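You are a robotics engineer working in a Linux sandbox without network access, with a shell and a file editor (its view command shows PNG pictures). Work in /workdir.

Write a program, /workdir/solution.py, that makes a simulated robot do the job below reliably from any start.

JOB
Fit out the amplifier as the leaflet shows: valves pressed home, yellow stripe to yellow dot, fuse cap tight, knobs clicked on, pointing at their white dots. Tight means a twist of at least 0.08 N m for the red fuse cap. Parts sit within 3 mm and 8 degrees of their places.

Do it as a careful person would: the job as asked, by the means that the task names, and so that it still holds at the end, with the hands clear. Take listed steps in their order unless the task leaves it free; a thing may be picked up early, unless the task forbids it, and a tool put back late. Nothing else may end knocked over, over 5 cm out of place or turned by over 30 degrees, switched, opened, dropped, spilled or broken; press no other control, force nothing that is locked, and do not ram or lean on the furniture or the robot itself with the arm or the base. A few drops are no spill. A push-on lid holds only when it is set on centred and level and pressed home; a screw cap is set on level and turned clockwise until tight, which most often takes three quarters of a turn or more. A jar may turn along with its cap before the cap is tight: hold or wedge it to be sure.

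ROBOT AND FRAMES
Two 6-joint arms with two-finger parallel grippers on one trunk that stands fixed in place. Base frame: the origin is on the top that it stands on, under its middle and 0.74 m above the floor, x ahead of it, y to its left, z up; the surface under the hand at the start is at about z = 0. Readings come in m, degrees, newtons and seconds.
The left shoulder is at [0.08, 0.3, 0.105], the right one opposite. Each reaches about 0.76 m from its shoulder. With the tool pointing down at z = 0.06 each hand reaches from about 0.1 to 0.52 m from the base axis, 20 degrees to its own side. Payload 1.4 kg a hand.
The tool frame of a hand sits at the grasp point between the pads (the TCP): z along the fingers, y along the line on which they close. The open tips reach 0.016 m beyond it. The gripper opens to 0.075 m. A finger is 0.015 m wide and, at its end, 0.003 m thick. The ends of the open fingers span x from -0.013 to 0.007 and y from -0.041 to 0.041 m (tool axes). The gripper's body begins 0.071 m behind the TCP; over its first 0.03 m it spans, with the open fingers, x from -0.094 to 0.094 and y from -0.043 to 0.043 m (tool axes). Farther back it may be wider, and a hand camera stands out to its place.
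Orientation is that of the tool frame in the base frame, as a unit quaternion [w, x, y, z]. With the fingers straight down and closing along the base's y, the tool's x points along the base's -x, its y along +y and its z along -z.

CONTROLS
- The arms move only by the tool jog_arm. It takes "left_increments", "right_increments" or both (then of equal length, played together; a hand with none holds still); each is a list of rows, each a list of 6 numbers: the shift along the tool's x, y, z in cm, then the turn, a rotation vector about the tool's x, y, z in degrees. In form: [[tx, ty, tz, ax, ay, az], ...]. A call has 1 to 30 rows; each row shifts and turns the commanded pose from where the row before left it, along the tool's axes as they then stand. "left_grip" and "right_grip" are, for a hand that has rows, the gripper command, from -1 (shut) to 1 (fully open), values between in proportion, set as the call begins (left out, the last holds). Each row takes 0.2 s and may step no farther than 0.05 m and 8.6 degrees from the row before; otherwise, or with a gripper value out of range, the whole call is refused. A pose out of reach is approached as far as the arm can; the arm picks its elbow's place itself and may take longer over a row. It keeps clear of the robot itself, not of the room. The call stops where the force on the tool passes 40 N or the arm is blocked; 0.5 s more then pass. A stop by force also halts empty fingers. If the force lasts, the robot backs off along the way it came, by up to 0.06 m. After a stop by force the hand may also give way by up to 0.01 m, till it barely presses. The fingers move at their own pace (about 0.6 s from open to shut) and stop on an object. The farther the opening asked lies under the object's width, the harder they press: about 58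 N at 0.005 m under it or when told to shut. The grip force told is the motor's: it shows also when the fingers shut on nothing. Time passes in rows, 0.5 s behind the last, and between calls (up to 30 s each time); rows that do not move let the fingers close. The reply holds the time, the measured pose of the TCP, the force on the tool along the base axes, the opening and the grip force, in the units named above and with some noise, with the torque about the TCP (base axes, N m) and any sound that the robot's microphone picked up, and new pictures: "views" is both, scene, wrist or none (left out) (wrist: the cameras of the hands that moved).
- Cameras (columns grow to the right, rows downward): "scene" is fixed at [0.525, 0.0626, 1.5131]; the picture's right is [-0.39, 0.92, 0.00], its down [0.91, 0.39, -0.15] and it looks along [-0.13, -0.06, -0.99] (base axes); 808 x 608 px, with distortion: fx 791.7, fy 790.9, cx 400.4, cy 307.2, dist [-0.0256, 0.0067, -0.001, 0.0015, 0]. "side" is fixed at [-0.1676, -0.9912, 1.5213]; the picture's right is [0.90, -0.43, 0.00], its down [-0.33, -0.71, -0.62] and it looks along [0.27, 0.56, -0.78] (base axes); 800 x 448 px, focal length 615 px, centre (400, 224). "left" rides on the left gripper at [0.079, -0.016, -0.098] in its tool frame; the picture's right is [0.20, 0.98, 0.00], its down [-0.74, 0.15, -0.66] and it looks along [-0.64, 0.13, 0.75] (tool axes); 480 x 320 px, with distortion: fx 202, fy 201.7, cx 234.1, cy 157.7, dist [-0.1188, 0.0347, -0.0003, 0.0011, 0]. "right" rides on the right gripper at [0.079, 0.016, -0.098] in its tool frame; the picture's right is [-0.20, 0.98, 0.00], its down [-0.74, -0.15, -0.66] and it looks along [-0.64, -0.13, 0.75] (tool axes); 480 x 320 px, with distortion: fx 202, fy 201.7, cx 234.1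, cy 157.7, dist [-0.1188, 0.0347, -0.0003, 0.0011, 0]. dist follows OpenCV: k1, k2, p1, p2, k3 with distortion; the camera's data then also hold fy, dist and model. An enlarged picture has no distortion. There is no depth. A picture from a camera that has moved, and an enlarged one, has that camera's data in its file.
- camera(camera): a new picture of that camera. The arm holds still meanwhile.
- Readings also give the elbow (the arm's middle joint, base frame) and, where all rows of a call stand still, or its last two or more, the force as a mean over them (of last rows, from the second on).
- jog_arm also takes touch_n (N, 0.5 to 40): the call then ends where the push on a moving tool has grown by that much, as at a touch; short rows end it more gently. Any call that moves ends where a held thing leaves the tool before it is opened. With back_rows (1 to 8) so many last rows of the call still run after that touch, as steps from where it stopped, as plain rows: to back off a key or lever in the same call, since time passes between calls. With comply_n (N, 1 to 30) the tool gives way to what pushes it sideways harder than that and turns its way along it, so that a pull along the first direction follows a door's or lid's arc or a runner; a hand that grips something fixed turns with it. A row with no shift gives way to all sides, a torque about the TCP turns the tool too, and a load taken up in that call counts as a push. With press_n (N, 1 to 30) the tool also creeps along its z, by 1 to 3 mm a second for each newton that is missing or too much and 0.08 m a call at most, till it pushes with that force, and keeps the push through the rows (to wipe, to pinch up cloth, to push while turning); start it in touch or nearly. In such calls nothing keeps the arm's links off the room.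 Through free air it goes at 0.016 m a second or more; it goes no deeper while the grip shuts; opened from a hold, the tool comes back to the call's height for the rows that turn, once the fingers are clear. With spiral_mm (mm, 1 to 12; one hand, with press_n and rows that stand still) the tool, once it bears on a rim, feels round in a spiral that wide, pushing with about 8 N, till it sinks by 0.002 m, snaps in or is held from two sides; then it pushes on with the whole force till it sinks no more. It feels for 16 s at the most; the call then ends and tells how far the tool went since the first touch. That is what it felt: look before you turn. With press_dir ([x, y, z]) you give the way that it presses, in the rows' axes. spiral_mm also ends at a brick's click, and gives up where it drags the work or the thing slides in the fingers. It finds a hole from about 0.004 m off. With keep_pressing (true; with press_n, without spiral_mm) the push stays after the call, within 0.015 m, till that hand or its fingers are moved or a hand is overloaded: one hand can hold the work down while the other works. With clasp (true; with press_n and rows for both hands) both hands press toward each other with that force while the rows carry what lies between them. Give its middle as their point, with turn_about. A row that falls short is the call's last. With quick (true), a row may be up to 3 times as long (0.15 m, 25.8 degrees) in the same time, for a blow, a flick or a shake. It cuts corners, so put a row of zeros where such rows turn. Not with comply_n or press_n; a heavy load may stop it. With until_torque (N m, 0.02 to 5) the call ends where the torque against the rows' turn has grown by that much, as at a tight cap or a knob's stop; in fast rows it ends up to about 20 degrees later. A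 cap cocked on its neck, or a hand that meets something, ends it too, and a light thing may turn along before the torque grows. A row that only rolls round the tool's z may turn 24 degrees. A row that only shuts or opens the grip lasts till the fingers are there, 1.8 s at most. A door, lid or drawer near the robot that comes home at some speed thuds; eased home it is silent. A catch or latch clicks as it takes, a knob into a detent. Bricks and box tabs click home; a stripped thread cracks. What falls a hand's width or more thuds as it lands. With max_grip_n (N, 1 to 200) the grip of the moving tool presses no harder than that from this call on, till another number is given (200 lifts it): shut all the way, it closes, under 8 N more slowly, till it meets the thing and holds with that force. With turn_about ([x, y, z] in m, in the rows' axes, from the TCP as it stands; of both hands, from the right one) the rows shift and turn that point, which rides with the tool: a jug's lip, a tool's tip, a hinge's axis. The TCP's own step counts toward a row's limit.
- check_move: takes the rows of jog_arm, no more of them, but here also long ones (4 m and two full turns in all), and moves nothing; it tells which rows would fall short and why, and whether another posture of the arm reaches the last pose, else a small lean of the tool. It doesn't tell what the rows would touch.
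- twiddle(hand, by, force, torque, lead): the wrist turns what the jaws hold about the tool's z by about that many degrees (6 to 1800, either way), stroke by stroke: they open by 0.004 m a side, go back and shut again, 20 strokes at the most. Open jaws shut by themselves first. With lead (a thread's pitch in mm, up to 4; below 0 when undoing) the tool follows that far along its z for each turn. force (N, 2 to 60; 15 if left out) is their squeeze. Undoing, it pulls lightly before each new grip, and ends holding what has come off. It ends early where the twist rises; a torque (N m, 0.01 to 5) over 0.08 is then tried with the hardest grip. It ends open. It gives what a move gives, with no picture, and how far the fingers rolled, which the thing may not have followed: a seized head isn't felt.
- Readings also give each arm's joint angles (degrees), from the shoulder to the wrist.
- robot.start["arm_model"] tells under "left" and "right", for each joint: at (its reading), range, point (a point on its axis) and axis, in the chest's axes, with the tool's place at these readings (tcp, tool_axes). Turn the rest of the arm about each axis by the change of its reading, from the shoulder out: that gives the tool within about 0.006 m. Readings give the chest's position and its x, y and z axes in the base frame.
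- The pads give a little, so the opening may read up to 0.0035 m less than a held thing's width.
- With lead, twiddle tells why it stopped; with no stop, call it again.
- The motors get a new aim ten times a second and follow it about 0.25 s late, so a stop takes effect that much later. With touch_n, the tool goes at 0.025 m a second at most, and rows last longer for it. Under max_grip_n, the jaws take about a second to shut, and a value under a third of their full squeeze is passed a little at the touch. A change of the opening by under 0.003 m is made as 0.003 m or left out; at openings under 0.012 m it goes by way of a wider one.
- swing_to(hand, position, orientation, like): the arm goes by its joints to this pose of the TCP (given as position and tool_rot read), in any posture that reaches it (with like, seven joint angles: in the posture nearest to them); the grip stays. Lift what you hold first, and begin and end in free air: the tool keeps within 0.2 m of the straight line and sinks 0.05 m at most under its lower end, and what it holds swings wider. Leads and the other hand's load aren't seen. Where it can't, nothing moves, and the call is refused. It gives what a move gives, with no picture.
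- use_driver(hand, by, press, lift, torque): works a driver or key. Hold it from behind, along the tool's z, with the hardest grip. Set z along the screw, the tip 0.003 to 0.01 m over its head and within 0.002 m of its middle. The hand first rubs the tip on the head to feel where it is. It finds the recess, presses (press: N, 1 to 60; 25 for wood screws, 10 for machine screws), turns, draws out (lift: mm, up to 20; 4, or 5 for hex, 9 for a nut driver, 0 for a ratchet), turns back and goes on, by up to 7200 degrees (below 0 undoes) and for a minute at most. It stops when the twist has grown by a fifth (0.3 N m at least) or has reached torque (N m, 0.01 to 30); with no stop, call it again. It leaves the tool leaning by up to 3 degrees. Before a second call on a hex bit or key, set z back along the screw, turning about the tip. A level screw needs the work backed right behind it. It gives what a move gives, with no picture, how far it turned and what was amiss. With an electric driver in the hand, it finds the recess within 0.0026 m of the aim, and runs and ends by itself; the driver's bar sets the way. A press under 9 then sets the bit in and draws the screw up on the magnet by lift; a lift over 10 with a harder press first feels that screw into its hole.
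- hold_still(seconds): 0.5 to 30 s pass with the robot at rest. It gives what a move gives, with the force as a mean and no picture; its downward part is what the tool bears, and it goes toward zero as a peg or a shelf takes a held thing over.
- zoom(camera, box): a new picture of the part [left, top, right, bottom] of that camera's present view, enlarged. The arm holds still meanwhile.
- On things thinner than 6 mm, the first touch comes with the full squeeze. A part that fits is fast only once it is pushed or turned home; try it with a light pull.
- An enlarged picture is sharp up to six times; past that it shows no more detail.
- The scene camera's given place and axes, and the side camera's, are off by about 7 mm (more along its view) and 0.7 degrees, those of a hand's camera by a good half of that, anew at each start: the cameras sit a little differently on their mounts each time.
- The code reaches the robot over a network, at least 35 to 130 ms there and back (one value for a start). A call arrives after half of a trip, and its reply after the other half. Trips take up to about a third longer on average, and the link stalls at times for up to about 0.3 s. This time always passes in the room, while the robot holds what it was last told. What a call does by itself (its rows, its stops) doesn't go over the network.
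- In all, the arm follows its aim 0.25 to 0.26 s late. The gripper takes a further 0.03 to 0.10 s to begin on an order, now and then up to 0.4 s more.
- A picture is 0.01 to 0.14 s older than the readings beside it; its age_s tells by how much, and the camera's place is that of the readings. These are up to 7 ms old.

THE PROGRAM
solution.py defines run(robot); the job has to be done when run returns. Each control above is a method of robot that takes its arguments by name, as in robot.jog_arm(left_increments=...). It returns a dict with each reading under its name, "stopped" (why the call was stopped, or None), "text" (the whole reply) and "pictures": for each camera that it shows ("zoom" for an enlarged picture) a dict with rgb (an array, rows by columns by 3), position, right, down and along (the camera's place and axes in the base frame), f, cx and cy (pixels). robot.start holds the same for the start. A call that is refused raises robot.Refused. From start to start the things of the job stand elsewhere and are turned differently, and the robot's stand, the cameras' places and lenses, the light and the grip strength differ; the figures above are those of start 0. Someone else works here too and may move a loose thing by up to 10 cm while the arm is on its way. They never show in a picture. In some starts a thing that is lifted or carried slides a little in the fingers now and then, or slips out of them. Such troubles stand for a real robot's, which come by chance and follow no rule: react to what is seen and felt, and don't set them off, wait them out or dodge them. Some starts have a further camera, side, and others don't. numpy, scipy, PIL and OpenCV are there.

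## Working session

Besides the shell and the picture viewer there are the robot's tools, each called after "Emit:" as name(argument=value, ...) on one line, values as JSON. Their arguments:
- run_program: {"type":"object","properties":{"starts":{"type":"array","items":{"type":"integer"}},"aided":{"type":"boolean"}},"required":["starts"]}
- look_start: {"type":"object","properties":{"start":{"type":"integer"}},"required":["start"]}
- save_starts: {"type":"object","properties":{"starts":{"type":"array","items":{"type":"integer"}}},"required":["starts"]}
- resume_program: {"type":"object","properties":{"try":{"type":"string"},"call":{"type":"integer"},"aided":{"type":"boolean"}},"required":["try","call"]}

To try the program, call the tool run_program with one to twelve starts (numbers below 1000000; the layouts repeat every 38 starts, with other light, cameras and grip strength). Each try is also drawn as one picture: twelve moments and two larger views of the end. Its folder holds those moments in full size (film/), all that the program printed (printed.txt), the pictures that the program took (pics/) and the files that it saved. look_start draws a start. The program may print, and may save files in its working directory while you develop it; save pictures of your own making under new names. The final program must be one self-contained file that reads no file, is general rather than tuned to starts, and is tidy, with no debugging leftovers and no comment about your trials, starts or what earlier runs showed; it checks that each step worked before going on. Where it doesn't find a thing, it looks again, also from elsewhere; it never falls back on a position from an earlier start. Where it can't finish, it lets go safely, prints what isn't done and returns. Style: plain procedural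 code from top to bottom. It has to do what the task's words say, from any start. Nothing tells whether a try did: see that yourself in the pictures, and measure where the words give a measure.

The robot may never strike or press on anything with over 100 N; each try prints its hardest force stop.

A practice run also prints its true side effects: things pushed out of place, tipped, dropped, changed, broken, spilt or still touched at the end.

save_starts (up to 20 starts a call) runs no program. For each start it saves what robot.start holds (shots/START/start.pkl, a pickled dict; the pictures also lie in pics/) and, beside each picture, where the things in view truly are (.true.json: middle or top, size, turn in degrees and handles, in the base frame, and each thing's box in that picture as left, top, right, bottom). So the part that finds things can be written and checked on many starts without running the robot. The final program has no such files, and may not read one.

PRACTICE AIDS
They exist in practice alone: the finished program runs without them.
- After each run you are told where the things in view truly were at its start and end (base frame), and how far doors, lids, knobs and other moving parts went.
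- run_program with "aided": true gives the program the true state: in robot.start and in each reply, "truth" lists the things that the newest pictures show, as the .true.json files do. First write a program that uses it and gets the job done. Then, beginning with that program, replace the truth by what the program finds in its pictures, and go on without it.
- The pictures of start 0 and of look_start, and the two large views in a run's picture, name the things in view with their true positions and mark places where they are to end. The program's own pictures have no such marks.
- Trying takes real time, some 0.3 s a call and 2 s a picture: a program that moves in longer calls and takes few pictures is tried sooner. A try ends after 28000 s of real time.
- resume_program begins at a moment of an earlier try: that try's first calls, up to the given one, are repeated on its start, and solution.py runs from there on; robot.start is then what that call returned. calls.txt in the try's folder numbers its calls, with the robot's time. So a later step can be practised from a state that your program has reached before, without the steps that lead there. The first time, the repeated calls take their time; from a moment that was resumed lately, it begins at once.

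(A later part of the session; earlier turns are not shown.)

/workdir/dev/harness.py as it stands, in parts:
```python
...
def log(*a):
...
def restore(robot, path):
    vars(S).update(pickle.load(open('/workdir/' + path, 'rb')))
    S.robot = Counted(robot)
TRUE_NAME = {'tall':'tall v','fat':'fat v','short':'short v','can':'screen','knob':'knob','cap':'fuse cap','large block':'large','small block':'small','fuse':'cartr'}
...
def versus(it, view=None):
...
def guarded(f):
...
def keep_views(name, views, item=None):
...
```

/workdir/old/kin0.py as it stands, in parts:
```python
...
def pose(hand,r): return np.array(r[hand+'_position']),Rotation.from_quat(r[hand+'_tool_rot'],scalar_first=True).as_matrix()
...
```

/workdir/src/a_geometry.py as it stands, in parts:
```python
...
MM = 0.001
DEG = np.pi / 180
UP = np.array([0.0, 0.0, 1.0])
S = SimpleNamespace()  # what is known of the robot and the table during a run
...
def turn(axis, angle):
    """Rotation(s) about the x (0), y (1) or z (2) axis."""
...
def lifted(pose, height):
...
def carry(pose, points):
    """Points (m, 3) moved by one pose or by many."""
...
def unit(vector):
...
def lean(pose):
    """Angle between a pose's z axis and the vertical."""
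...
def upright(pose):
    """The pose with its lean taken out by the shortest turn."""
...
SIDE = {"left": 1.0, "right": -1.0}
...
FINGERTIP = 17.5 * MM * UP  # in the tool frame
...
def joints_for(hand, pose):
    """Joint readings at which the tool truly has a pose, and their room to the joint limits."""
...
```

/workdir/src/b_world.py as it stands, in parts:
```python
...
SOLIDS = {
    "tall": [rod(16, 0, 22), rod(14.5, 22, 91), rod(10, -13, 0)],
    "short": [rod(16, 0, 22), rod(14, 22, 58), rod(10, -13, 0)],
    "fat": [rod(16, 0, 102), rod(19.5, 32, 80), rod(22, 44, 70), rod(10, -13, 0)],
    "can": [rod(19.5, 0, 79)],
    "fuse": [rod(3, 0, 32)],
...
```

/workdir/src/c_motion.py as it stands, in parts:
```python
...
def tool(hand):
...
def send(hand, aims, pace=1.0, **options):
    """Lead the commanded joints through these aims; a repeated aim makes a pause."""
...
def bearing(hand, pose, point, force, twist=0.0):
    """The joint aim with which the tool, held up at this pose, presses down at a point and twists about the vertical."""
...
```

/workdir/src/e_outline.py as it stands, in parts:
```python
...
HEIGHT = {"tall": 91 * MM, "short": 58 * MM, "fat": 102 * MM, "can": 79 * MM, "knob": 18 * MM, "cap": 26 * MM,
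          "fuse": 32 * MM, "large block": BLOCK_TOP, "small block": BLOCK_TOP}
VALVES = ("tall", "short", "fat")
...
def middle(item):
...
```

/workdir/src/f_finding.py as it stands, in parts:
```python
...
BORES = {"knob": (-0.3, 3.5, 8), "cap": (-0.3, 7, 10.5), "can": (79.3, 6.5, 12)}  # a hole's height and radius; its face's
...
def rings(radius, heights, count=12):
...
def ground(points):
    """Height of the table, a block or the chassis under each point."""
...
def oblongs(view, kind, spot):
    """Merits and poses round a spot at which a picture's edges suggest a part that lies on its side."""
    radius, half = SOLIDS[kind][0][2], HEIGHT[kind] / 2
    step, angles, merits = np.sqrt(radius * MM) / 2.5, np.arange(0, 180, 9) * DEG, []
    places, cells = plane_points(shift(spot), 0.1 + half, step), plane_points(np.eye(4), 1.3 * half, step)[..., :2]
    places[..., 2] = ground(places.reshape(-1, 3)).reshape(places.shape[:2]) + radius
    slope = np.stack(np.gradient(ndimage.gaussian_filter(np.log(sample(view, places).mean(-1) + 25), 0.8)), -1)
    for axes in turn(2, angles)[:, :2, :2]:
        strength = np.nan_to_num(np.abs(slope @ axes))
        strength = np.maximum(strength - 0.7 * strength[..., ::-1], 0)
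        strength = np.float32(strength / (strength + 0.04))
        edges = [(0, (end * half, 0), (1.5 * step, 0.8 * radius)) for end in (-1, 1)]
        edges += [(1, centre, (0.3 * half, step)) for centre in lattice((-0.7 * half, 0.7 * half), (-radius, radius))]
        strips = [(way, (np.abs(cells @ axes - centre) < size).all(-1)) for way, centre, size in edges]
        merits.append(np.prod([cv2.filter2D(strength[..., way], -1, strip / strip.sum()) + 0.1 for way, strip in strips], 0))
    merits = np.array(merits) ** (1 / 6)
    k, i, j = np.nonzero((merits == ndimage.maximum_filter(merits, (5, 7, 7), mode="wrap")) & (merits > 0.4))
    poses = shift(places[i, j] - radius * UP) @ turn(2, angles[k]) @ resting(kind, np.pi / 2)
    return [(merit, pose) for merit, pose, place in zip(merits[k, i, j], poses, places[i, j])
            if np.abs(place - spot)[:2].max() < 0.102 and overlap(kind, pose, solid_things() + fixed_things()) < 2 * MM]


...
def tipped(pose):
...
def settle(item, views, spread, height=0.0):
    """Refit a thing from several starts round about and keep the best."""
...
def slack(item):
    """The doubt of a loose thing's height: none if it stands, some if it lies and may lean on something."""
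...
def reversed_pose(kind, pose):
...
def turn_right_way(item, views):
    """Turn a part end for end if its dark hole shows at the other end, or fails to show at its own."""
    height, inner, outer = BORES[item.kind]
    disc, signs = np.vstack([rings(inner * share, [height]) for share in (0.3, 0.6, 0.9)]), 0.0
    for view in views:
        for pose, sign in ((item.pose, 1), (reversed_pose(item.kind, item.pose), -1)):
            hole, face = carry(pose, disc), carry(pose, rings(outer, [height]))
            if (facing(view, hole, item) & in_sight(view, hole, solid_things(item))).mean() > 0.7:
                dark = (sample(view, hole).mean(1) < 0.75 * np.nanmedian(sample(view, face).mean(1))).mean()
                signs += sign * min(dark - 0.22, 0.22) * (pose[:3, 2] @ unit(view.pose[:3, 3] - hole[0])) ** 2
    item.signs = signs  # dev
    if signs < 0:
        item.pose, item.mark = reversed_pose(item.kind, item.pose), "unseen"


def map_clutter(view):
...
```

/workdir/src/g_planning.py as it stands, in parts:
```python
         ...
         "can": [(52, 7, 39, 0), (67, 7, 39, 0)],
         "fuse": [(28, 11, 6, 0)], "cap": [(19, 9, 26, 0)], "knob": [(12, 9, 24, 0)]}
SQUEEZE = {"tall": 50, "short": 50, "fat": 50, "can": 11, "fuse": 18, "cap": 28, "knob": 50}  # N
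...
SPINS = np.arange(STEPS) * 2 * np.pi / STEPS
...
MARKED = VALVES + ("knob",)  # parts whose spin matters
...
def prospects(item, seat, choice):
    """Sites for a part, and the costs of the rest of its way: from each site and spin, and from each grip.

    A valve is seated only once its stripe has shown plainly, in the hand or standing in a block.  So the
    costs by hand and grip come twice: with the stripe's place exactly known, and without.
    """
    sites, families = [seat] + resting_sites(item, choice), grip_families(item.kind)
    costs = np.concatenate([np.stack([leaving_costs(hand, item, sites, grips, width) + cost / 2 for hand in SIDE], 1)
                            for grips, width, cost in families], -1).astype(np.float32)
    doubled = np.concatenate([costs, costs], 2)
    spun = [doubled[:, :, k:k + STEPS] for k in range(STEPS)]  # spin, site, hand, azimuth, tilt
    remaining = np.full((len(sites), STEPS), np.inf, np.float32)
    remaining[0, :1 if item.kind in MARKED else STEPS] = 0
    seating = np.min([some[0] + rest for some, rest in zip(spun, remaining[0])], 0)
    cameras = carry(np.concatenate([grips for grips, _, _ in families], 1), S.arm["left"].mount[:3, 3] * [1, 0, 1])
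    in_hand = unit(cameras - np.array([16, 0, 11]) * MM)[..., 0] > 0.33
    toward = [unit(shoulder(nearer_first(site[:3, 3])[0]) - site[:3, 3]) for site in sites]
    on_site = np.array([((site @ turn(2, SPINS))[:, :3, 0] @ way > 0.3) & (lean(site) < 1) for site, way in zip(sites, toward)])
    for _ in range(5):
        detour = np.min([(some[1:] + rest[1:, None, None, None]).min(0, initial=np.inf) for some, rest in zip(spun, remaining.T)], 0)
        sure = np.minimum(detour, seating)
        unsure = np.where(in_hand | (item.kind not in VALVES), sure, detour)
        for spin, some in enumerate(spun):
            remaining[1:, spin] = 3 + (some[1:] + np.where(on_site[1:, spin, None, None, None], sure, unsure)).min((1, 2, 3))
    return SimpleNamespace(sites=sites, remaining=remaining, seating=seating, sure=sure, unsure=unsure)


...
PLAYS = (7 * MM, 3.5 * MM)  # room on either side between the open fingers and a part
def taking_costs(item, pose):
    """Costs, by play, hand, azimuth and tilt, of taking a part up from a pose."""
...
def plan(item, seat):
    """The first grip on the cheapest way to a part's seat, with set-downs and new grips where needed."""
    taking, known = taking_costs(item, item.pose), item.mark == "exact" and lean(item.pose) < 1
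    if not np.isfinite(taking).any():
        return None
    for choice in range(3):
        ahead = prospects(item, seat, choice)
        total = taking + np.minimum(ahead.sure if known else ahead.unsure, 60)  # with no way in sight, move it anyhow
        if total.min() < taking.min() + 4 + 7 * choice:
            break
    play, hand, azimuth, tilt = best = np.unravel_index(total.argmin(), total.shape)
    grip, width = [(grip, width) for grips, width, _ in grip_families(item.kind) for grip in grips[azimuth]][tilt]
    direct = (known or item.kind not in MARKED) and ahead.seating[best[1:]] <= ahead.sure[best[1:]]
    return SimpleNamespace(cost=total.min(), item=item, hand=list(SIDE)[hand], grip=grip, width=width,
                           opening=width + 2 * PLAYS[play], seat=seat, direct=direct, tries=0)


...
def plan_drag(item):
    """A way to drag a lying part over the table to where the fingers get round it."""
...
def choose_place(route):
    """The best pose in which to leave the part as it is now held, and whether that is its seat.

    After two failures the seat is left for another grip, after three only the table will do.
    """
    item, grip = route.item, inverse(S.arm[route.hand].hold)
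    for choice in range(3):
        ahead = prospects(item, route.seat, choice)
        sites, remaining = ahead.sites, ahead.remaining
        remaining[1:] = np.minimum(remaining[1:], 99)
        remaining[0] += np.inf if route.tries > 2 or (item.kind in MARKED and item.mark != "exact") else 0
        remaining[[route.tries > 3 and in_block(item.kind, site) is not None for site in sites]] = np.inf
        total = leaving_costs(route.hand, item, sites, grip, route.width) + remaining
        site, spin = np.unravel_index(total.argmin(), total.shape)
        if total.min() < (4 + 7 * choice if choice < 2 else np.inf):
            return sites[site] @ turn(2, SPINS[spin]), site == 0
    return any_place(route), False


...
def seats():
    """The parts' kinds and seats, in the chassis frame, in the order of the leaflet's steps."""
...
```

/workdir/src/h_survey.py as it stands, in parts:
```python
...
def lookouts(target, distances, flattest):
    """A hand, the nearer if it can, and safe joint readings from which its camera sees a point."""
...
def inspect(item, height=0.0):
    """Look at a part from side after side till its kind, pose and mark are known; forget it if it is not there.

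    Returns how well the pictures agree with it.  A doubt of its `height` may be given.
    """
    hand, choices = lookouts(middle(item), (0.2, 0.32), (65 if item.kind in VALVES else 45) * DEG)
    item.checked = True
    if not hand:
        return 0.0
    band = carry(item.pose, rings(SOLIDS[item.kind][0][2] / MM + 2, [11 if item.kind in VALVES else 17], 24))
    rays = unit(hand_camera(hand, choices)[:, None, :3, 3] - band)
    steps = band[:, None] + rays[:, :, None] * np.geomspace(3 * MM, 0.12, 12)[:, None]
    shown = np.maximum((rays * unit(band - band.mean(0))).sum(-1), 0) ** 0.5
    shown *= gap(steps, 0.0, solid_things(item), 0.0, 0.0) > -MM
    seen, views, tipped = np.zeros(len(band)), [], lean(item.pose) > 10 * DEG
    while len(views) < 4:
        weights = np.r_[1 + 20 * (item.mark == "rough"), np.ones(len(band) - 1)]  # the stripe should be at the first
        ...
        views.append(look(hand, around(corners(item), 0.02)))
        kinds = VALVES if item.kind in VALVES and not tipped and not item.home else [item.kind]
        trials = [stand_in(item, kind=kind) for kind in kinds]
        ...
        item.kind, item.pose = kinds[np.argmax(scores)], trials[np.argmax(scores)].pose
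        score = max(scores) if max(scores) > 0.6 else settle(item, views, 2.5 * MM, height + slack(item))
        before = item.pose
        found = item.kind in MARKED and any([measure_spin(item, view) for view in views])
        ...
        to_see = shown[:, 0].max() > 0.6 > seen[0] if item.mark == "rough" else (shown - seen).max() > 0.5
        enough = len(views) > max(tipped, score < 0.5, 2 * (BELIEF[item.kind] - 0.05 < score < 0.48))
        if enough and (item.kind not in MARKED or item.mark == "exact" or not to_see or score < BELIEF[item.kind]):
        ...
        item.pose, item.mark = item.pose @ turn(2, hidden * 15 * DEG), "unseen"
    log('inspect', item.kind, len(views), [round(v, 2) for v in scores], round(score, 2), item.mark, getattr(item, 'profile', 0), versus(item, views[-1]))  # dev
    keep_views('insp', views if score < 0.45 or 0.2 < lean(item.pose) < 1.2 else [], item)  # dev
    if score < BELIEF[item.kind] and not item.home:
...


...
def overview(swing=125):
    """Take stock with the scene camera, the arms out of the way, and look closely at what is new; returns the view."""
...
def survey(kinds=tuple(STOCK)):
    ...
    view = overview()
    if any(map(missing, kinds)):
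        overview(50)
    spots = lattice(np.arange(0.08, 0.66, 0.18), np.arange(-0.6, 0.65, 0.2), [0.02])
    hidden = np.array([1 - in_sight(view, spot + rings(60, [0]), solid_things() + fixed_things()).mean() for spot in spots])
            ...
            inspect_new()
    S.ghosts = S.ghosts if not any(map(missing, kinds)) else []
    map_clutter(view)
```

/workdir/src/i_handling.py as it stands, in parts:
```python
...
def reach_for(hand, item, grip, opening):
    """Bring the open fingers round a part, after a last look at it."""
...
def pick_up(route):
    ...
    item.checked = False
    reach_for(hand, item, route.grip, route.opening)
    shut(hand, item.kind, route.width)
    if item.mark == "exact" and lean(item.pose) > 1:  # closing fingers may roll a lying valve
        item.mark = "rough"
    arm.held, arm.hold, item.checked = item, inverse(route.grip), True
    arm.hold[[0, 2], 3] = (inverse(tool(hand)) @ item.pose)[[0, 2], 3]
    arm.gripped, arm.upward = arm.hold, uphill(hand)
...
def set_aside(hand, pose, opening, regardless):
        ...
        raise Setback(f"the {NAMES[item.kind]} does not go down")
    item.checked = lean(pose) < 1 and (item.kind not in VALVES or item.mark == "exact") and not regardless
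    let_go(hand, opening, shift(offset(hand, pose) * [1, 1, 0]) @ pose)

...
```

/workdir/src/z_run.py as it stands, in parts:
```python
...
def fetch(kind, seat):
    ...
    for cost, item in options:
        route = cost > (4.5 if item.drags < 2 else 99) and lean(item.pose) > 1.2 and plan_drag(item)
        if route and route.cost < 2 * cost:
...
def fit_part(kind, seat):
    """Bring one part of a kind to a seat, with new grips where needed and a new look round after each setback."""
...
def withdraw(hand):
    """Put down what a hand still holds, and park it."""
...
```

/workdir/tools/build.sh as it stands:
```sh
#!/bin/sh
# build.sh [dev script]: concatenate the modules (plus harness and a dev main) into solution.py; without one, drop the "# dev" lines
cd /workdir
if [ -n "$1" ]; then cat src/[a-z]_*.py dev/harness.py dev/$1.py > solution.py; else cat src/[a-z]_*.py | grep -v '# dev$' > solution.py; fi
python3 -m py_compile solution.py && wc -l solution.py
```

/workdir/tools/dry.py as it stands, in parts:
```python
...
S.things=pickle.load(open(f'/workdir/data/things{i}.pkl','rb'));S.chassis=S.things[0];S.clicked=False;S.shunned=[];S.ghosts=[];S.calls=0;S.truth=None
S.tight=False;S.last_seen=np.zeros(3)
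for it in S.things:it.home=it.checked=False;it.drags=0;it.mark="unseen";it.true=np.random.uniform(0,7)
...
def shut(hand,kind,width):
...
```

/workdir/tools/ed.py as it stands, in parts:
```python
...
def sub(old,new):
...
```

```bash
cd /workdir; cp -r src old/src_045b; cat > /tmp/e1.py <<'EOF'
exec(open('/workdir/tools/ed.py').read())
# --- finding
sub('''    places[..., 2] = ground(places.reshape(-1, 3)).reshape(places.shape[:2]) + radius
''','''    places[..., 2] = radius + ground(places.reshape(-1, 3)).reshape(places.shape[:2]) * (kind == "fuse")
''')
sub('''    disc, signs = np.vstack([rings(inner * share, [height]) for share in (0.3, 0.6, 0.9)]), 0.0''',
    '''    disc, signs = np.vstack([rings(inner * scale, [height]) for scale in (0.3, 0.6, 0.9)]), 0.0''')
# --- survey
sub('''    hand, choices = lookouts(middle(item), (0.2, 0.32), (65 if item.kind in VALVES else 45) * DEG)
''','''    lies = tipped(item.pose)
    hand, choices = lookouts(middle(item), (0.2, 0.32), (65 if lies or item.kind in VALVES else 45) * DEG)
''')
sub('''    band = carry(item.pose, rings(SOLIDS[item.kind][0][2] / MM + 2, [11 if item.kind in VALVES else 17], 24))
''','''    if lies and item.kind in BORES:  # its ends tell which way round it lies
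        band = carry(item.pose, rings(1, [-8, HEIGHT[item.kind] / MM + 8]))
    else:
        band = carry(item.pose, rings(SOLIDS[item.kind][0][2] / MM + 2, [11 if item.kind in VALVES else 17], 24))
''')
sub('''    seen, views, tipped = np.zeros(len(band)), [], lean(item.pose) > 10 * DEG
''','''    seen, views = np.zeros(len(band)), []
''')
sub('''and not tipped and not item.home else''','''and not lies and not item.home else''')
sub('''        score = max(scores) if max(scores) > 0.6 else settle(item, views, 2.5 * MM, height + slack(item))
''','''        if item.kind in S.strayed and item.kind in BORES and not item.home and turn_right_way(item, views):
            scores = [0.0]
        score = max(scores) if max(scores) > 0.6 else settle(item, views, 2.5 * MM, height + slack(item))
''')
sub('''max(tipped, score < 0.5,''','''max(lies, score < 0.5,''')
sub('''    """Turn a part end for end if its dark hole shows at the other end, or fails to show at its own."""''',
    '''    """Turn a part end for end if its dark hole shows at the other end, or not at its own; returns whether it did."""''')
sub('''        item.pose, item.mark = reversed_pose(item.kind, item.pose), "unseen"
''','''        item.pose, item.mark = reversed_pose(item.kind, item.pose), "unseen"
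    return signs < 0
''')
sub('''item.mark, getattr(item, 'profile', 0), versus(item, views[-1]))  # dev''','''item.mark, getattr(item, 'profile', 0), getattr(item, 'signs', ''), versus(item, views[-1]))  # dev''')
sub('''keep_views('insp', views if score < 0.45 or 0.2 < lean(item.pose) < 1.2 else [], item)''','''keep_views('insp', views if score < 0.45 or 0.2 < lean(item.pose) < (1.2 if item.kind in VALVES else 4) else [], item)''')
sub('''    S.ghosts = S.ghosts if not any(map(missing, kinds)) else []
''','''    if any(map(missing, kinds)):
        S.ghosts, S.strayed = [], S.strayed | set(filter(missing, kinds))
''')
# --- planning
sub('''         "fuse": [(28, 11, 6, 0)], "cap": [(19, 9, 26, 0)], "knob": [(12, 9, 24, 0)]}''',
    '''         "fuse": [(28, 11, 6, 0), (26, 16.5, 6, 4), (26, 19.5, 6, 4), (26, 21.5, 6, 4)],
         "cap": [(19, 9, 26, 0), (13, 11, 26, 3), (7, 9, 26, 3)],
         "knob": [(12, 9, 24, 0), (9, 12, 24, 3), (6, 9, 24, 3)]}''')
sub('''    A valve is seated only once its stripe has shown plainly, in the hand or standing in a block.  So the
    costs by hand and grip come twice: with the stripe's place exactly known, and without.
''','''    A valve is seated only once its stripe has shown plainly, in the hand or standing in a block, and any other
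    part only once it has stood upright.  So the costs by hand and grip come twice: sure of the part, and unsure.
''')
sub('''    in_hand = unit(cameras - np.array([16, 0, 11]) * MM)[..., 0] > 0.33
''','''    in_hand = (unit(cameras - np.array([16, 0, 11]) * MM)[..., 0] > 0.33) & (item.kind in VALVES)
''')
sub('''    on_site = np.array([((site @ turn(2, SPINS))[:, :3, 0] @ way > 0.3) & (lean(site) < 1) for site, way in zip(sites, toward)])
''','''    on_site = np.array([(((site @ turn(2, SPINS))[:, :3, 0] @ way > 0.3) | (item.kind not in VALVES)) & (lean(site) < 1)
                        for site, way in zip(sites, toward)])
''')
sub('''np.where(in_hand | (item.kind not in VALVES), sure, detour)''','''np.where(in_hand, sure, detour)''')
sub('''    taking, known = taking_costs(item, item.pose), item.mark == "exact" and lean(item.pose) < 1
''','''    taking, known = taking_costs(item, item.pose), lean(item.pose) < 1 and (item.mark == "exact" or item.kind not in VALVES)
''')
sub('''    direct = (known or item.kind not in MARKED) and ahead.seating[best[1:]] <= ahead.sure[best[1:]]
    return SimpleNamespace(cost=total.min(), item=item, hand=list(SIDE)[hand], grip=grip, width=width,
                           opening=width + 2 * PLAYS[play], seat=seat, direct=direct, tries=0)''',
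'''    return SimpleNamespace(cost=total.min(), item=item, hand=list(SIDE)[hand], grip=grip, width=width, seat=seat,
                           opening=width + 2 * PLAYS[play], fallen=item.kind in BORES and not known, tries=0,
                           direct=known and ahead.seating[best[1:]] <= ahead.sure[best[1:]])''')
sub('''np.inf if route.tries > 2 or (item.kind in MARKED and item.mark != "exact") else 0''','''np.inf if route.tries > 2 or route.fallen or (item.kind in MARKED and item.mark != "exact") else 0''')
# --- handling
sub('''    reach_for(hand, item, route.grip, route.opening)
    shut(hand, item.kind, route.width)
''','''    reach_for(hand, item, route.grip, route.opening)
    if item.kind == "fuse" and tipped(item.pose):  # so thin that the fingertips have to touch down beside it
        bias = arm.aim - joints_for(hand, tool(hand))[0]
        send(hand, [bearing(hand, lifted(tool(hand), -3 * MM), FINGERTIP, 1) + bias] * 3, 0.12)
    shut(hand, item.kind, route.width)
''')
sub('''    item.checked = lean(pose) < 1 and (item.kind not in VALVES or item.mark == "exact") and not regardless
''','''    item.checked = item.kind in VALVES and item.mark == "exact" and lean(pose) < 1 and not regardless
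''')
sub('''and lean(item.pose) > 1.2 and plan_drag(item)''','''and abs(item.pose[2, 2]) < 0.35 and plan_drag(item)''')
EOF
python3 /tmp/e1.py; sed -i 's/S.tight=False;S.last_seen/S.tight=False;S.strayed=set();S.last_seen/' tools/dry.py; sed -i 's/^    S.robot = Counted(robot)$/    S.robot = Counted(robot); S.strayed = getattr(S, "strayed", set())/' dev/harness.py; tools/build.sh full; export OMP_NUM_THREADS=1 OPENBLAS_NUM_THREADS=1; (time timeout 550 python3 tools/dry.py 38) 2>&1 | tail -8; grep -c . /tmp/dry/log.txt; grep -E "===|SETBACK|GAVE|Error" /tmp/dry/log.txt | cut -c1-150
```

```text
2576 solution.py
robot time 1326 calls 718 cpu 148

real	2m28.735s
user	2m26.139s
sys	0m0.785s
422
[55] === leg tall left cost 0.1 at [36.  28.   6.3] lean 0 exact tilt 10 h 38 open 43 t 120
[87] === leg tall left cost 5.3 at [27.6 45.7  1.6] lean 93 unseen tilt 67 h 54 open 43 t 173
[116] === leg tall left cost 3.1 at [35.1 28.5  6.3] lean 0 unseen tilt 0 h 38 open 43 t 214
[140] === leg tall left cost 0.1 at [42.8 28.1  6.3] lean 0 exact tilt 10 h 38 open 43 t 245
[171] === leg tall left cost 8.0 at [51.  29.4  1.4] lean 95 unseen tilt 90 h 11 open 46 t 290
[198] === leg tall left cost 3.9 at [19.7  8.4  1.7] lean 92 unseen tilt 45 h 38 open 43 t 323
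[224] === leg tall left cost 0.4 at [42.6 28.6  6.3] lean 0 exact tilt 20 h 38 open 43 t 362
[255] === leg tall left cost 5.5 at [43.9 42.2  1.5] lean 89 unseen tilt 45 h 55 open 43 t 409
[284] === leg tall left cost 3.5 at [35.5 35.2  6.3] lean 0 unseen tilt 0 h 38 open 43 t 447
[306] === leg tall left cost 0.4 at [42.7 34.9  6.3] lean 0 exact tilt 20 h 38 open 43 t 474
[337] === leg fat left cost 8.2 at [61.2 22.8  2.3] lean 97 unseen tilt 67 h 60 open 51 t 524
[363] === leg fat left cost 1.1 at [35.3 34.8  6.9] lean 0 exact tilt 32 h 56 open 58 t 566
[395] === leg short right cost 2.1 at [ 34.2 -20.5   4.7] lean 0 exact tilt 32 h 38 open 42 t 617
[427] === leg short left cost 5.6 at [16.7 20.2  1.7] lean 94 unseen tilt 56 h 41 open 42 t 679
[461] === leg short left cost 3.0 at [28.1 34.4  4.7] lean 0 unseen tilt 0 h 38 open 42 t 729
[486] === leg short left cost 0.0 at [28.3 28.   4.7] lean 0 exact tilt 0 h 38 open 42 t 761
[516] === leg can right cost 2.2 at [ 34.  -35.8   4. ] lean 0 unseen tilt 45 h 67 open 53 t 805
[542] === leg can right cost 1.2 at [ 41.1 -23.5   4. ] lean 0 unseen tilt 32 h 52 open 53 t 844
[566] === leg fuse right cost 2.2 at [ 33.6 -26.5   2. ] lean 0 unseen tilt 20 h 32 open 20 t 873
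[587] === leg cap right cost 0.4 at [ 24.1 -30.1   1.3] lean 0 unseen tilt 20 h 21 open 40 t 901
[750] === leg knob right cost 6.4 at [25.1 -2.2  0.9] lean 0 exact tilt 0 h 14 open 38 t 1161
[775] === leg knob left cost 1.4 at [16.   7.9  0.9] lean 0 exact tilt 0 h 14 open 38 t 1207
[802] === leg knob right cost 1.8 at [ 20.7 -13.2   0.9] lean 0 exact tilt 0 h 14 open 38 t 1241
[831] === leg knob right cost 1.8 at [ 20.3 -18.3   0.9] lean 0 exact tilt 0 h 14 open 38 t 1286
```

```bash
cd /workdir; for s in 71 72 74 75 38 39 40 41; do echo "== $s"; grep -E "dropped|lies" runs/044_start$s/log.txt | cut -c1-90; ls runs/044_start$s/ck_* | tr '\n' ' '; done
```

```text
== 71
[147] dropped can [223.7  13.8  35.2]
[168] dropped can [ 377.  -230.2   55.8]
[183] dropped fuse [ 485.9 -291.3   97. ]
[200] dropped cap [ 364.7 -167.1  141.8]
[243] dropped knob [261.4 -88.7  87.6]
[259] dropped knob [ 301.6 -161.6  122. ]
[274] lies screening can [ 354.2 -267.7   19. ] 90
[278] lies screening can [230.3 -39.2  19. ] 90
[282] lies cartridge fuse [ 472.3 -275.2   21. ] 90
[286] lies red fuse cap [ 414.3 -296.4   12. ] 90
[291] lies cream knob [ 289.  -207.9   12. ] 89
[295] lies cream knob [ 273.6 -118.     9. ] 180
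[299] lies cream knob [  63.6 -127.9    9. ] 0
runs/044_start71/ck_274.pkl runs/044_start71/ck_300.pkl runs/044_start71/ck_66.pkl == 72
[142] dropped can [ 190.5 -146.5   76.1]
[160] dropped can [186.6 -57.9 197.3]
[182] dropped fuse [414.1 -73.8 138.8]
[201] dropped cap [390.1 -54.9 141.2]
[219] dropped knob [397.8 -94.9 136.9]
[239] dropped knob [ 389.3 -131.7   34.7]
[256] dropped knob [ 251.  -140.9   34.8]
[272] lies screening can [182.2 189.5  19. ] 90
[276] lies screening can [ 355.2 -103.3   19. ] 89
[280] lies cartridge fuse [ 471.3 -116.4    3. ] 90
[284] lies red fuse cap [407.8 -34.9  64. ] 89
[288] lies cream knob [ 402.4 -125.9   12. ] 90
[292] lies cream knob [ 251.5 -143.     9. ] 0
[292] lies cream knob [485.1 -88.3  12. ] 87
runs/044_start72/ck_272.pkl runs/044_start72/ck_299.pkl runs/044_start72/ck_66.pkl == 74
[143] dropped can [ 137.4 -124.1   67.2]
[161] dropped can [ 402.6 -272.5  121.3]
[179] dropped fuse [413.4 -97.3 146.2]
[194] dropped cap [ 437.7 -128.6  150.5]
[215] dropped knob [ 453.1 -236.7  180.6]
[230] dropped knob [ 430.  -224.1  162.2]
[246] dropped knob [ 365.6 -401.8  160.7]
[261] lies screening can [ 389.6 -334.4   19. ] 90
[265] lies screening can [186.6 -72.8  19. ] 89
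[269] lies cartridge fuse [ 322.  -154.9    3. ] 90
[273] lies red fuse cap [ 667.1 -141.5   12. ] 89
[278] lies cream knob [ 378.6 -468.3   12. ] 90
[282] lies cream knob [ 470. -425.   12.] 90
[287] lies cream knob [ 344.8 -178.    12. ] 90
runs/044_start74/ck_261.pkl runs/044_start74/ck_292.pkl runs/044_start74/ck_65.pkl == 75
[161] dropped can [ 325.8 -132.9  152.8]
[181] dropped can [ 312.9 -119.9  182.8]
[200] dropped fuse [ 386.5 -151.   132.9]
[216] dropped cap [ 265.4 -161.6  135.3]
[234] dropped knob [ 279.7 -242.9  126.6]
[260] lies screening can [ 323.2 -133.6   93. ] 5
[260] lies screening can [294.2 -76.5  78. ] 79
[265] lies cartridge fuse [ 356.2 -152.6   55. ] 90
[269] lies red fuse cap [ 298.2 -155.5   64. ] 89
[273] lies cream knob [ 275.2 -214.5    9. ] 0
[273] lies cream knob [ 355.1 -281.6   12. ] 87
[277] lies cream knob [ 178.1 -305.5    9. ] 0
runs/044_start75/ck_260.pkl runs/044_start75/ck_278.pkl runs/044_start75/ck_67.pkl == 38
[157] dropped can [489.5 -51.5 162.9]
[180] dropped can [ 373.4 -353.9   41.2]
[199] dropped fuse [ 395.4 -182.8   86.6]
[218] dropped cap [ 395.1 -155.   236. ]
[237] dropped knob [257.5 -38.   99.7]
[256] dropped knob [ 279.1 -141.3  215.9]
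[274] dropped knob [255.3 -13.2  38.7]
[289] lies screening can [ 425.1 -381.1   19. ] 90
[293] lies screening can [656.  60.  19.] 90
[299] lies cartridge fuse [ 402.  -149.3    3. ] 90
[305] lies red fuse cap [ 175.  -158.4   12. ] 89
[310] lies cream knob [255.7 -15.7  12. ] 87
[315] lies cream knob [259.4 -84.6  12. ] 87
[319] lies cream knob [ 514.5 -202.3   12. ] 87
runs/044_start38/ck_289.pkl runs/044_start38/ck_325.pkl runs/044_start38/ck_68.pkl == 39
[155] dropped can [247.2 160.4 161.7]
[174] dropped can [ 234.1 -104.6   96.1]
[199] dropped fuse [314.1 126.9 139.3]
[222] dropped cap [266.7  87.9 153.8]
[239] dropped knob [268.3  54.  134.6]
[268] lies screening can [310.6 136.2  85. ] 90
[273] lies screening can [169.4  16.6  20. ] 90
[277] lies cartridge fuse [290.6 132.4  55. ] 90
[281] lies red fuse cap [264.8  54.7  64. ] 90
[285] lies cream knob [274.3 108.6  61. ] 180
[289] lies cream knob [55.  72.7  9. ] 0
[289] lies cream knob [  90.1 -121.6    9. ] 0
runs/044_start39/ck_268.pkl runs/044_start39/ck_290.pkl runs/044_start39/ck_69.pkl == 40
[168] dropped can [ 380.4 -265.9  153.3]
[187] dropped can [ 475.5 -209.8  142.6]
[203] dropped fuse [ 363.3 -229.5   75.5]
[218] dropped cap [ 329.1 -193.9  164.8]
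[233] dropped knob [ 382.2 -151.6  185.3]
[249] dropped knob [276.9 -31.8 154.8]
[268] dropped knob [211.  -80.5 109.4]
[283] lies screening can [ 373.1 -366.7   19. ] 90
[287] lies screening can [ 440.5 -204.4   40. ] 0
[287] lies cartridge fuse [ 410.6 -238.5    3. ] 90
[291] lies red fuse cap [ 392.5 -204.6   12. ] 89
[296] lies cream knob [  16.1 -380.  -728. ] 90
[296] lies cream knob [118.8 -14.6   9. ] 180
[300] lies cream knob [308.9 -43.9  64. ] 87
runs/044_start40/ck_283.pkl runs/044_start40/ck_307.pkl runs/044_start40/ck_65.pkl == 41
[153] dropped can [ 344.  -161.7   68.2]
[171] dropped can [ 208.9 -136.3  135.5]
[187] dropped fuse [471.9 -99.7 158.8]
[206] dropped cap [364.2 -91.7 136.2]
[224] dropped knob [ 366.8 -121.3  168.4]
[246] dropped knob [ 323.8 -183.9   87.4]
[276] lies screening can [478.7 -68.9  19. ] 90
[280] lies screening can [ 157.1 -141.7   19. ] 90
[285] lies cartridge fuse [ 506.4 -203.7    3. ] 90
[289] lies red fuse cap [430.7 -71.2  13. ] 180
[293] lies cream knob [ 436.5 -212.1   12. ] 87
[298] lies cream knob [ 148.3 -180.7    9. ] 0
[298] lies cream knob [ 423.  -130.2   12. ] 89
runs/044_start41/ck_276.pkl runs/044_start41/ck_305.pkl runs/044_start41/ck_66.pkl 
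```

```bash
cd /workdir; cat > dev/fall.py <<'EOF'
PATIENCE = 2
def run(robot):
    for path in glob.glob('/workdir/runs/044_start*/ck_2*.pkl'):
        if abs(pickle.load(open(path, 'rb'))['reply']['t'] - robot.start['t']) < .02:
            restore(robot, path[9:]); log('from', path)
    S.strayed, S.tight = {'can', 'knob', 'cap', 'fuse'}, True
    def everything():
        overview()
        for kind, seat in seats()[7:]:
            try: fit_part(kind, S.chassis.pose @ seat)
            except Setback as e:
                log('GAVE UP', e); print('GAVE UP', e)
                for hand in SIDE: withdraw(hand)
        for hand in SIDE: withdraw(hand)
    guarded(everything)
EOF
tools/build.sh fall
```

```text
2588 solution.py
```

Emit:
resume_program(try="044_start71", call=274, aided=true)

```text
start 71: the program crashed; ended at 445 s after 0 calls; force stops 0; side effects: none; picture: runs/046_start71/film.png
truly, at the start (base frame, m): amplifier chassis middle [0.39, 0.027, 0.052], turned -91.0 degrees; screening can middle [0.346, -0.238, 0.04], turned 29.0 degrees; screening can middle [0.199, 0.038, 0.04], turned -120.0 degrees; cartridge fuse middle [0.46, -0.268, 0.02], turned -69.0 degrees; tall valve middle [0.201, 0.402, 0.015], turned 110.0 degrees; tall valve middle [0.334, 0.25, 0.057], turned -93.0 degrees; tall valve middle [0.44, 0.453, 0.015], turned -101.0 degrees; tall valve middle [0.527, 0.382, 0.015], turned 86.0 degrees; fat valve middle [0.629, 0.239, 0.023], turned -11.0 degrees; short valve middle [0.264, 0.254, 0.041], turned -93.0 degrees; short valve middle [0.439, -0.212, 0.041], turned -69.0 degrees; red fuse cap middle [0.267, -0.31, 0.013], turned -4.0 degrees; cream knob middle [0.24, -0.176, 0.009], turned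 41.0 degrees; cream knob middle [0.193, -0.067, 0.009], turned 43.0 degrees; cream knob middle [0.05, -0.105, 0.009], turned 63.0 degrees; large valve block middle [0.336, 0.283, 0.009], turned -93.0 degrees
truly, at the end (base frame, m): amplifier chassis middle [0.39, 0.027, 0.052], turned -91.0 degrees; screening can middle [0.34, -0.246, 0.019], turned -66.0 degrees; screening can middle [0.217, -0.017, 0.019], turned 36.0 degrees; cartridge fuse middle [0.458, -0.254, 0.021], turned 47.0 degrees; tall valve middle [0.201, 0.402, 0.015], turned 110.0 degrees; tall valve middle [0.334, 0.25, 0.057], turned -93.0 degrees; tall valve middle [0.44, 0.453, 0.015], turned -101.0 degrees; tall valve middle [0.527, 0.382, 0.015], turned 86.0 degrees; fat valve middle [0.629, 0.239, 0.023], turned -11.0 degrees; short valve middle [0.264, 0.254, 0.041], turned -93.0 degrees; short valve middle [0.439, -0.212, 0.041], turned -69.0 degrees; red fuse cap middle [0.4, -0.275, 0.012], turned -102.0 degrees; cream knob middle [0.275, -0.186, 0.012], turned 136.0 degrees; cream knob middle [0.26, -0.096, 0.009], turned -169.0 degrees; cream knob middle [0.05, -0.105, 0.009], turned 63.0 degrees; brass thumb nut middle [0.212, 0.72, 0.008], turned -90.0 degrees
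    ~~~~~~~~^^
  File "solution.py", line 1877, in overview
    park(hand, swing)
    ~~~~^^^^^^^^^^^^^
  File "solution.py", line 564, in park
    if np.abs(S.arm[hand].aim - parked(hand, swing)).max() > DEG:
              ^^^^^
AttributeError: 'types.SimpleNamespace' object has no attribute 'arm'

Traceback (most recent call last):
  File "solution.py", line 2588, in run
    guarded(everything)
    ~~~~~~~^^^^^^^^^^^^
  File "solution.py", line 2570, in guarded
    checkpoint('end'); log('END t', S.reply['t'], 'cpu', time.process_time() - t0, 'rss', __import__('resource').getrusage(0).ru_maxrss >> 10, {k: (n, round(w)) for k, (n, w) in WALL.items()})
    ~~~~~~~~~~^^^^^^^
  File "solution.py", line 2531, in checkpoint
    pickle.dump({k: v for k, v in vars(S).items() if k != 'robot'}, open(f'ck_{S.calls}.pkl', 'wb'))
                                                                               ^^^^^^^
AttributeError: 'types.SimpleNamespace' object has no attribute 'calls'
```

```bash
cd /workdir; python3 - <<'EOF'
s=open('dev/fall.py').read()
a=s.index("    for path in glob");b=s.index("    S.strayed, S.tight")
s=s[:a]+"""    n = int(re.search(r'start(\\d+)', os.getcwd())[1])
    restore(robot, 'runs/044_start%d/ck_%d.pkl' % (n, dict(zip((71,72,74,75,38,39,40,41), (274,272,261,260,289,268,283,276)))[n]))
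"""+s[b:]
open('dev/fall.py','w').write(s)
EOF
tools/build.sh fall
```

```text
2587 solution.py
```

Emit:
resume_program(try="044_start71", call=274, aided=true)

```text
start 71: the program ran to its end; ended at 3000 s after 2306 calls; force stops 0; side effects: va lid is still touched; va can1 is still touched; picture: runs/047_start71/film.png
truly, at the start (base frame, m): amplifier chassis middle [0.39, 0.027, 0.052], turned -91.0 degrees; screening can middle [0.346, -0.238, 0.04], turned 29.0 degrees; screening can middle [0.199, 0.038, 0.04], turned -120.0 degrees; cartridge fuse middle [0.46, -0.268, 0.02], turned -69.0 degrees; tall valve middle [0.201, 0.402, 0.015], turned 110.0 degrees; tall valve middle [0.334, 0.25, 0.057], turned -93.0 degrees; tall valve middle [0.44, 0.453, 0.015], turned -101.0 degrees; tall valve middle [0.527, 0.382, 0.015], turned 86.0 degrees; fat valve middle [0.629, 0.239, 0.023], turned -11.0 degrees; short valve middle [0.264, 0.254, 0.041], turned -93.0 degrees; short valve middle [0.439, -0.212, 0.041], turned -69.0 degrees; red fuse cap middle [0.267, -0.31, 0.013], turned -4.0 degrees; cream knob middle [0.24, -0.176, 0.009], turned 41.0 degrees; cream knob middle [0.193, -0.067, 0.009], turned 43.0 degrees; cream knob middle [0.05, -0.105, 0.009], turned 63.0 degrees; large valve block middle [0.336, 0.283, 0.009], turned -93.0 degrees
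truly, at the end (base frame, m): amplifier chassis middle [0.39, 0.027, 0.052], turned -91.0 degrees; screening can middle [0.335, 0.152, 0.092], turned -18.0 degrees; screening can middle [0.184, 0.184, 0.04], turned 156.0 degrees; cartridge fuse middle [0.458, -0.254, 0.021], turned 47.0 degrees; tall valve middle [0.201, 0.402, 0.015], turned 110.0 degrees; tall valve middle [0.334, 0.25, 0.057], turned -93.0 degrees; tall valve middle [0.44, 0.453, 0.015], turned -101.0 degrees; tall valve middle [0.527, 0.382, 0.015], turned 86.0 degrees; fat valve middle [0.629, 0.239, 0.023], turned -11.0 degrees; short valve middle [0.264, 0.254, 0.041], turned -93.0 degrees; short valve middle [0.439, -0.212, 0.041], turned -69.0 degrees; red fuse cap middle [0.231, 0.102, 0.02], turned 29.0 degrees; cream knob middle [0.275, -0.186, 0.012], turned 136.0 degrees; cream knob middle [0.26, -0.096, 0.009], turned -169.0 degrees; cream knob middle [0.05, -0.105, 0.009], turned 63.0 degrees; large valve block middle [0.336, 0.283, 0.009], turned -93.0 degrees
GAVE UP no screening can can be reached
GAVE UP the fuse is not where it was
^^^^^^^^^^^^^^^^^^^^^^^^^^^^^^^^^^^^^^^^^^^^^^^^^
  File "solution.py", line 2520, in call
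    if S.reply['t'] > LIMIT if hasattr(S, 'reply') else 0: raise RuntimeError('time limit')
                                                           ^^^^^^^^^^^^^^^^^^^^^^^^^^^^^^^^
RuntimeError: time limit
```

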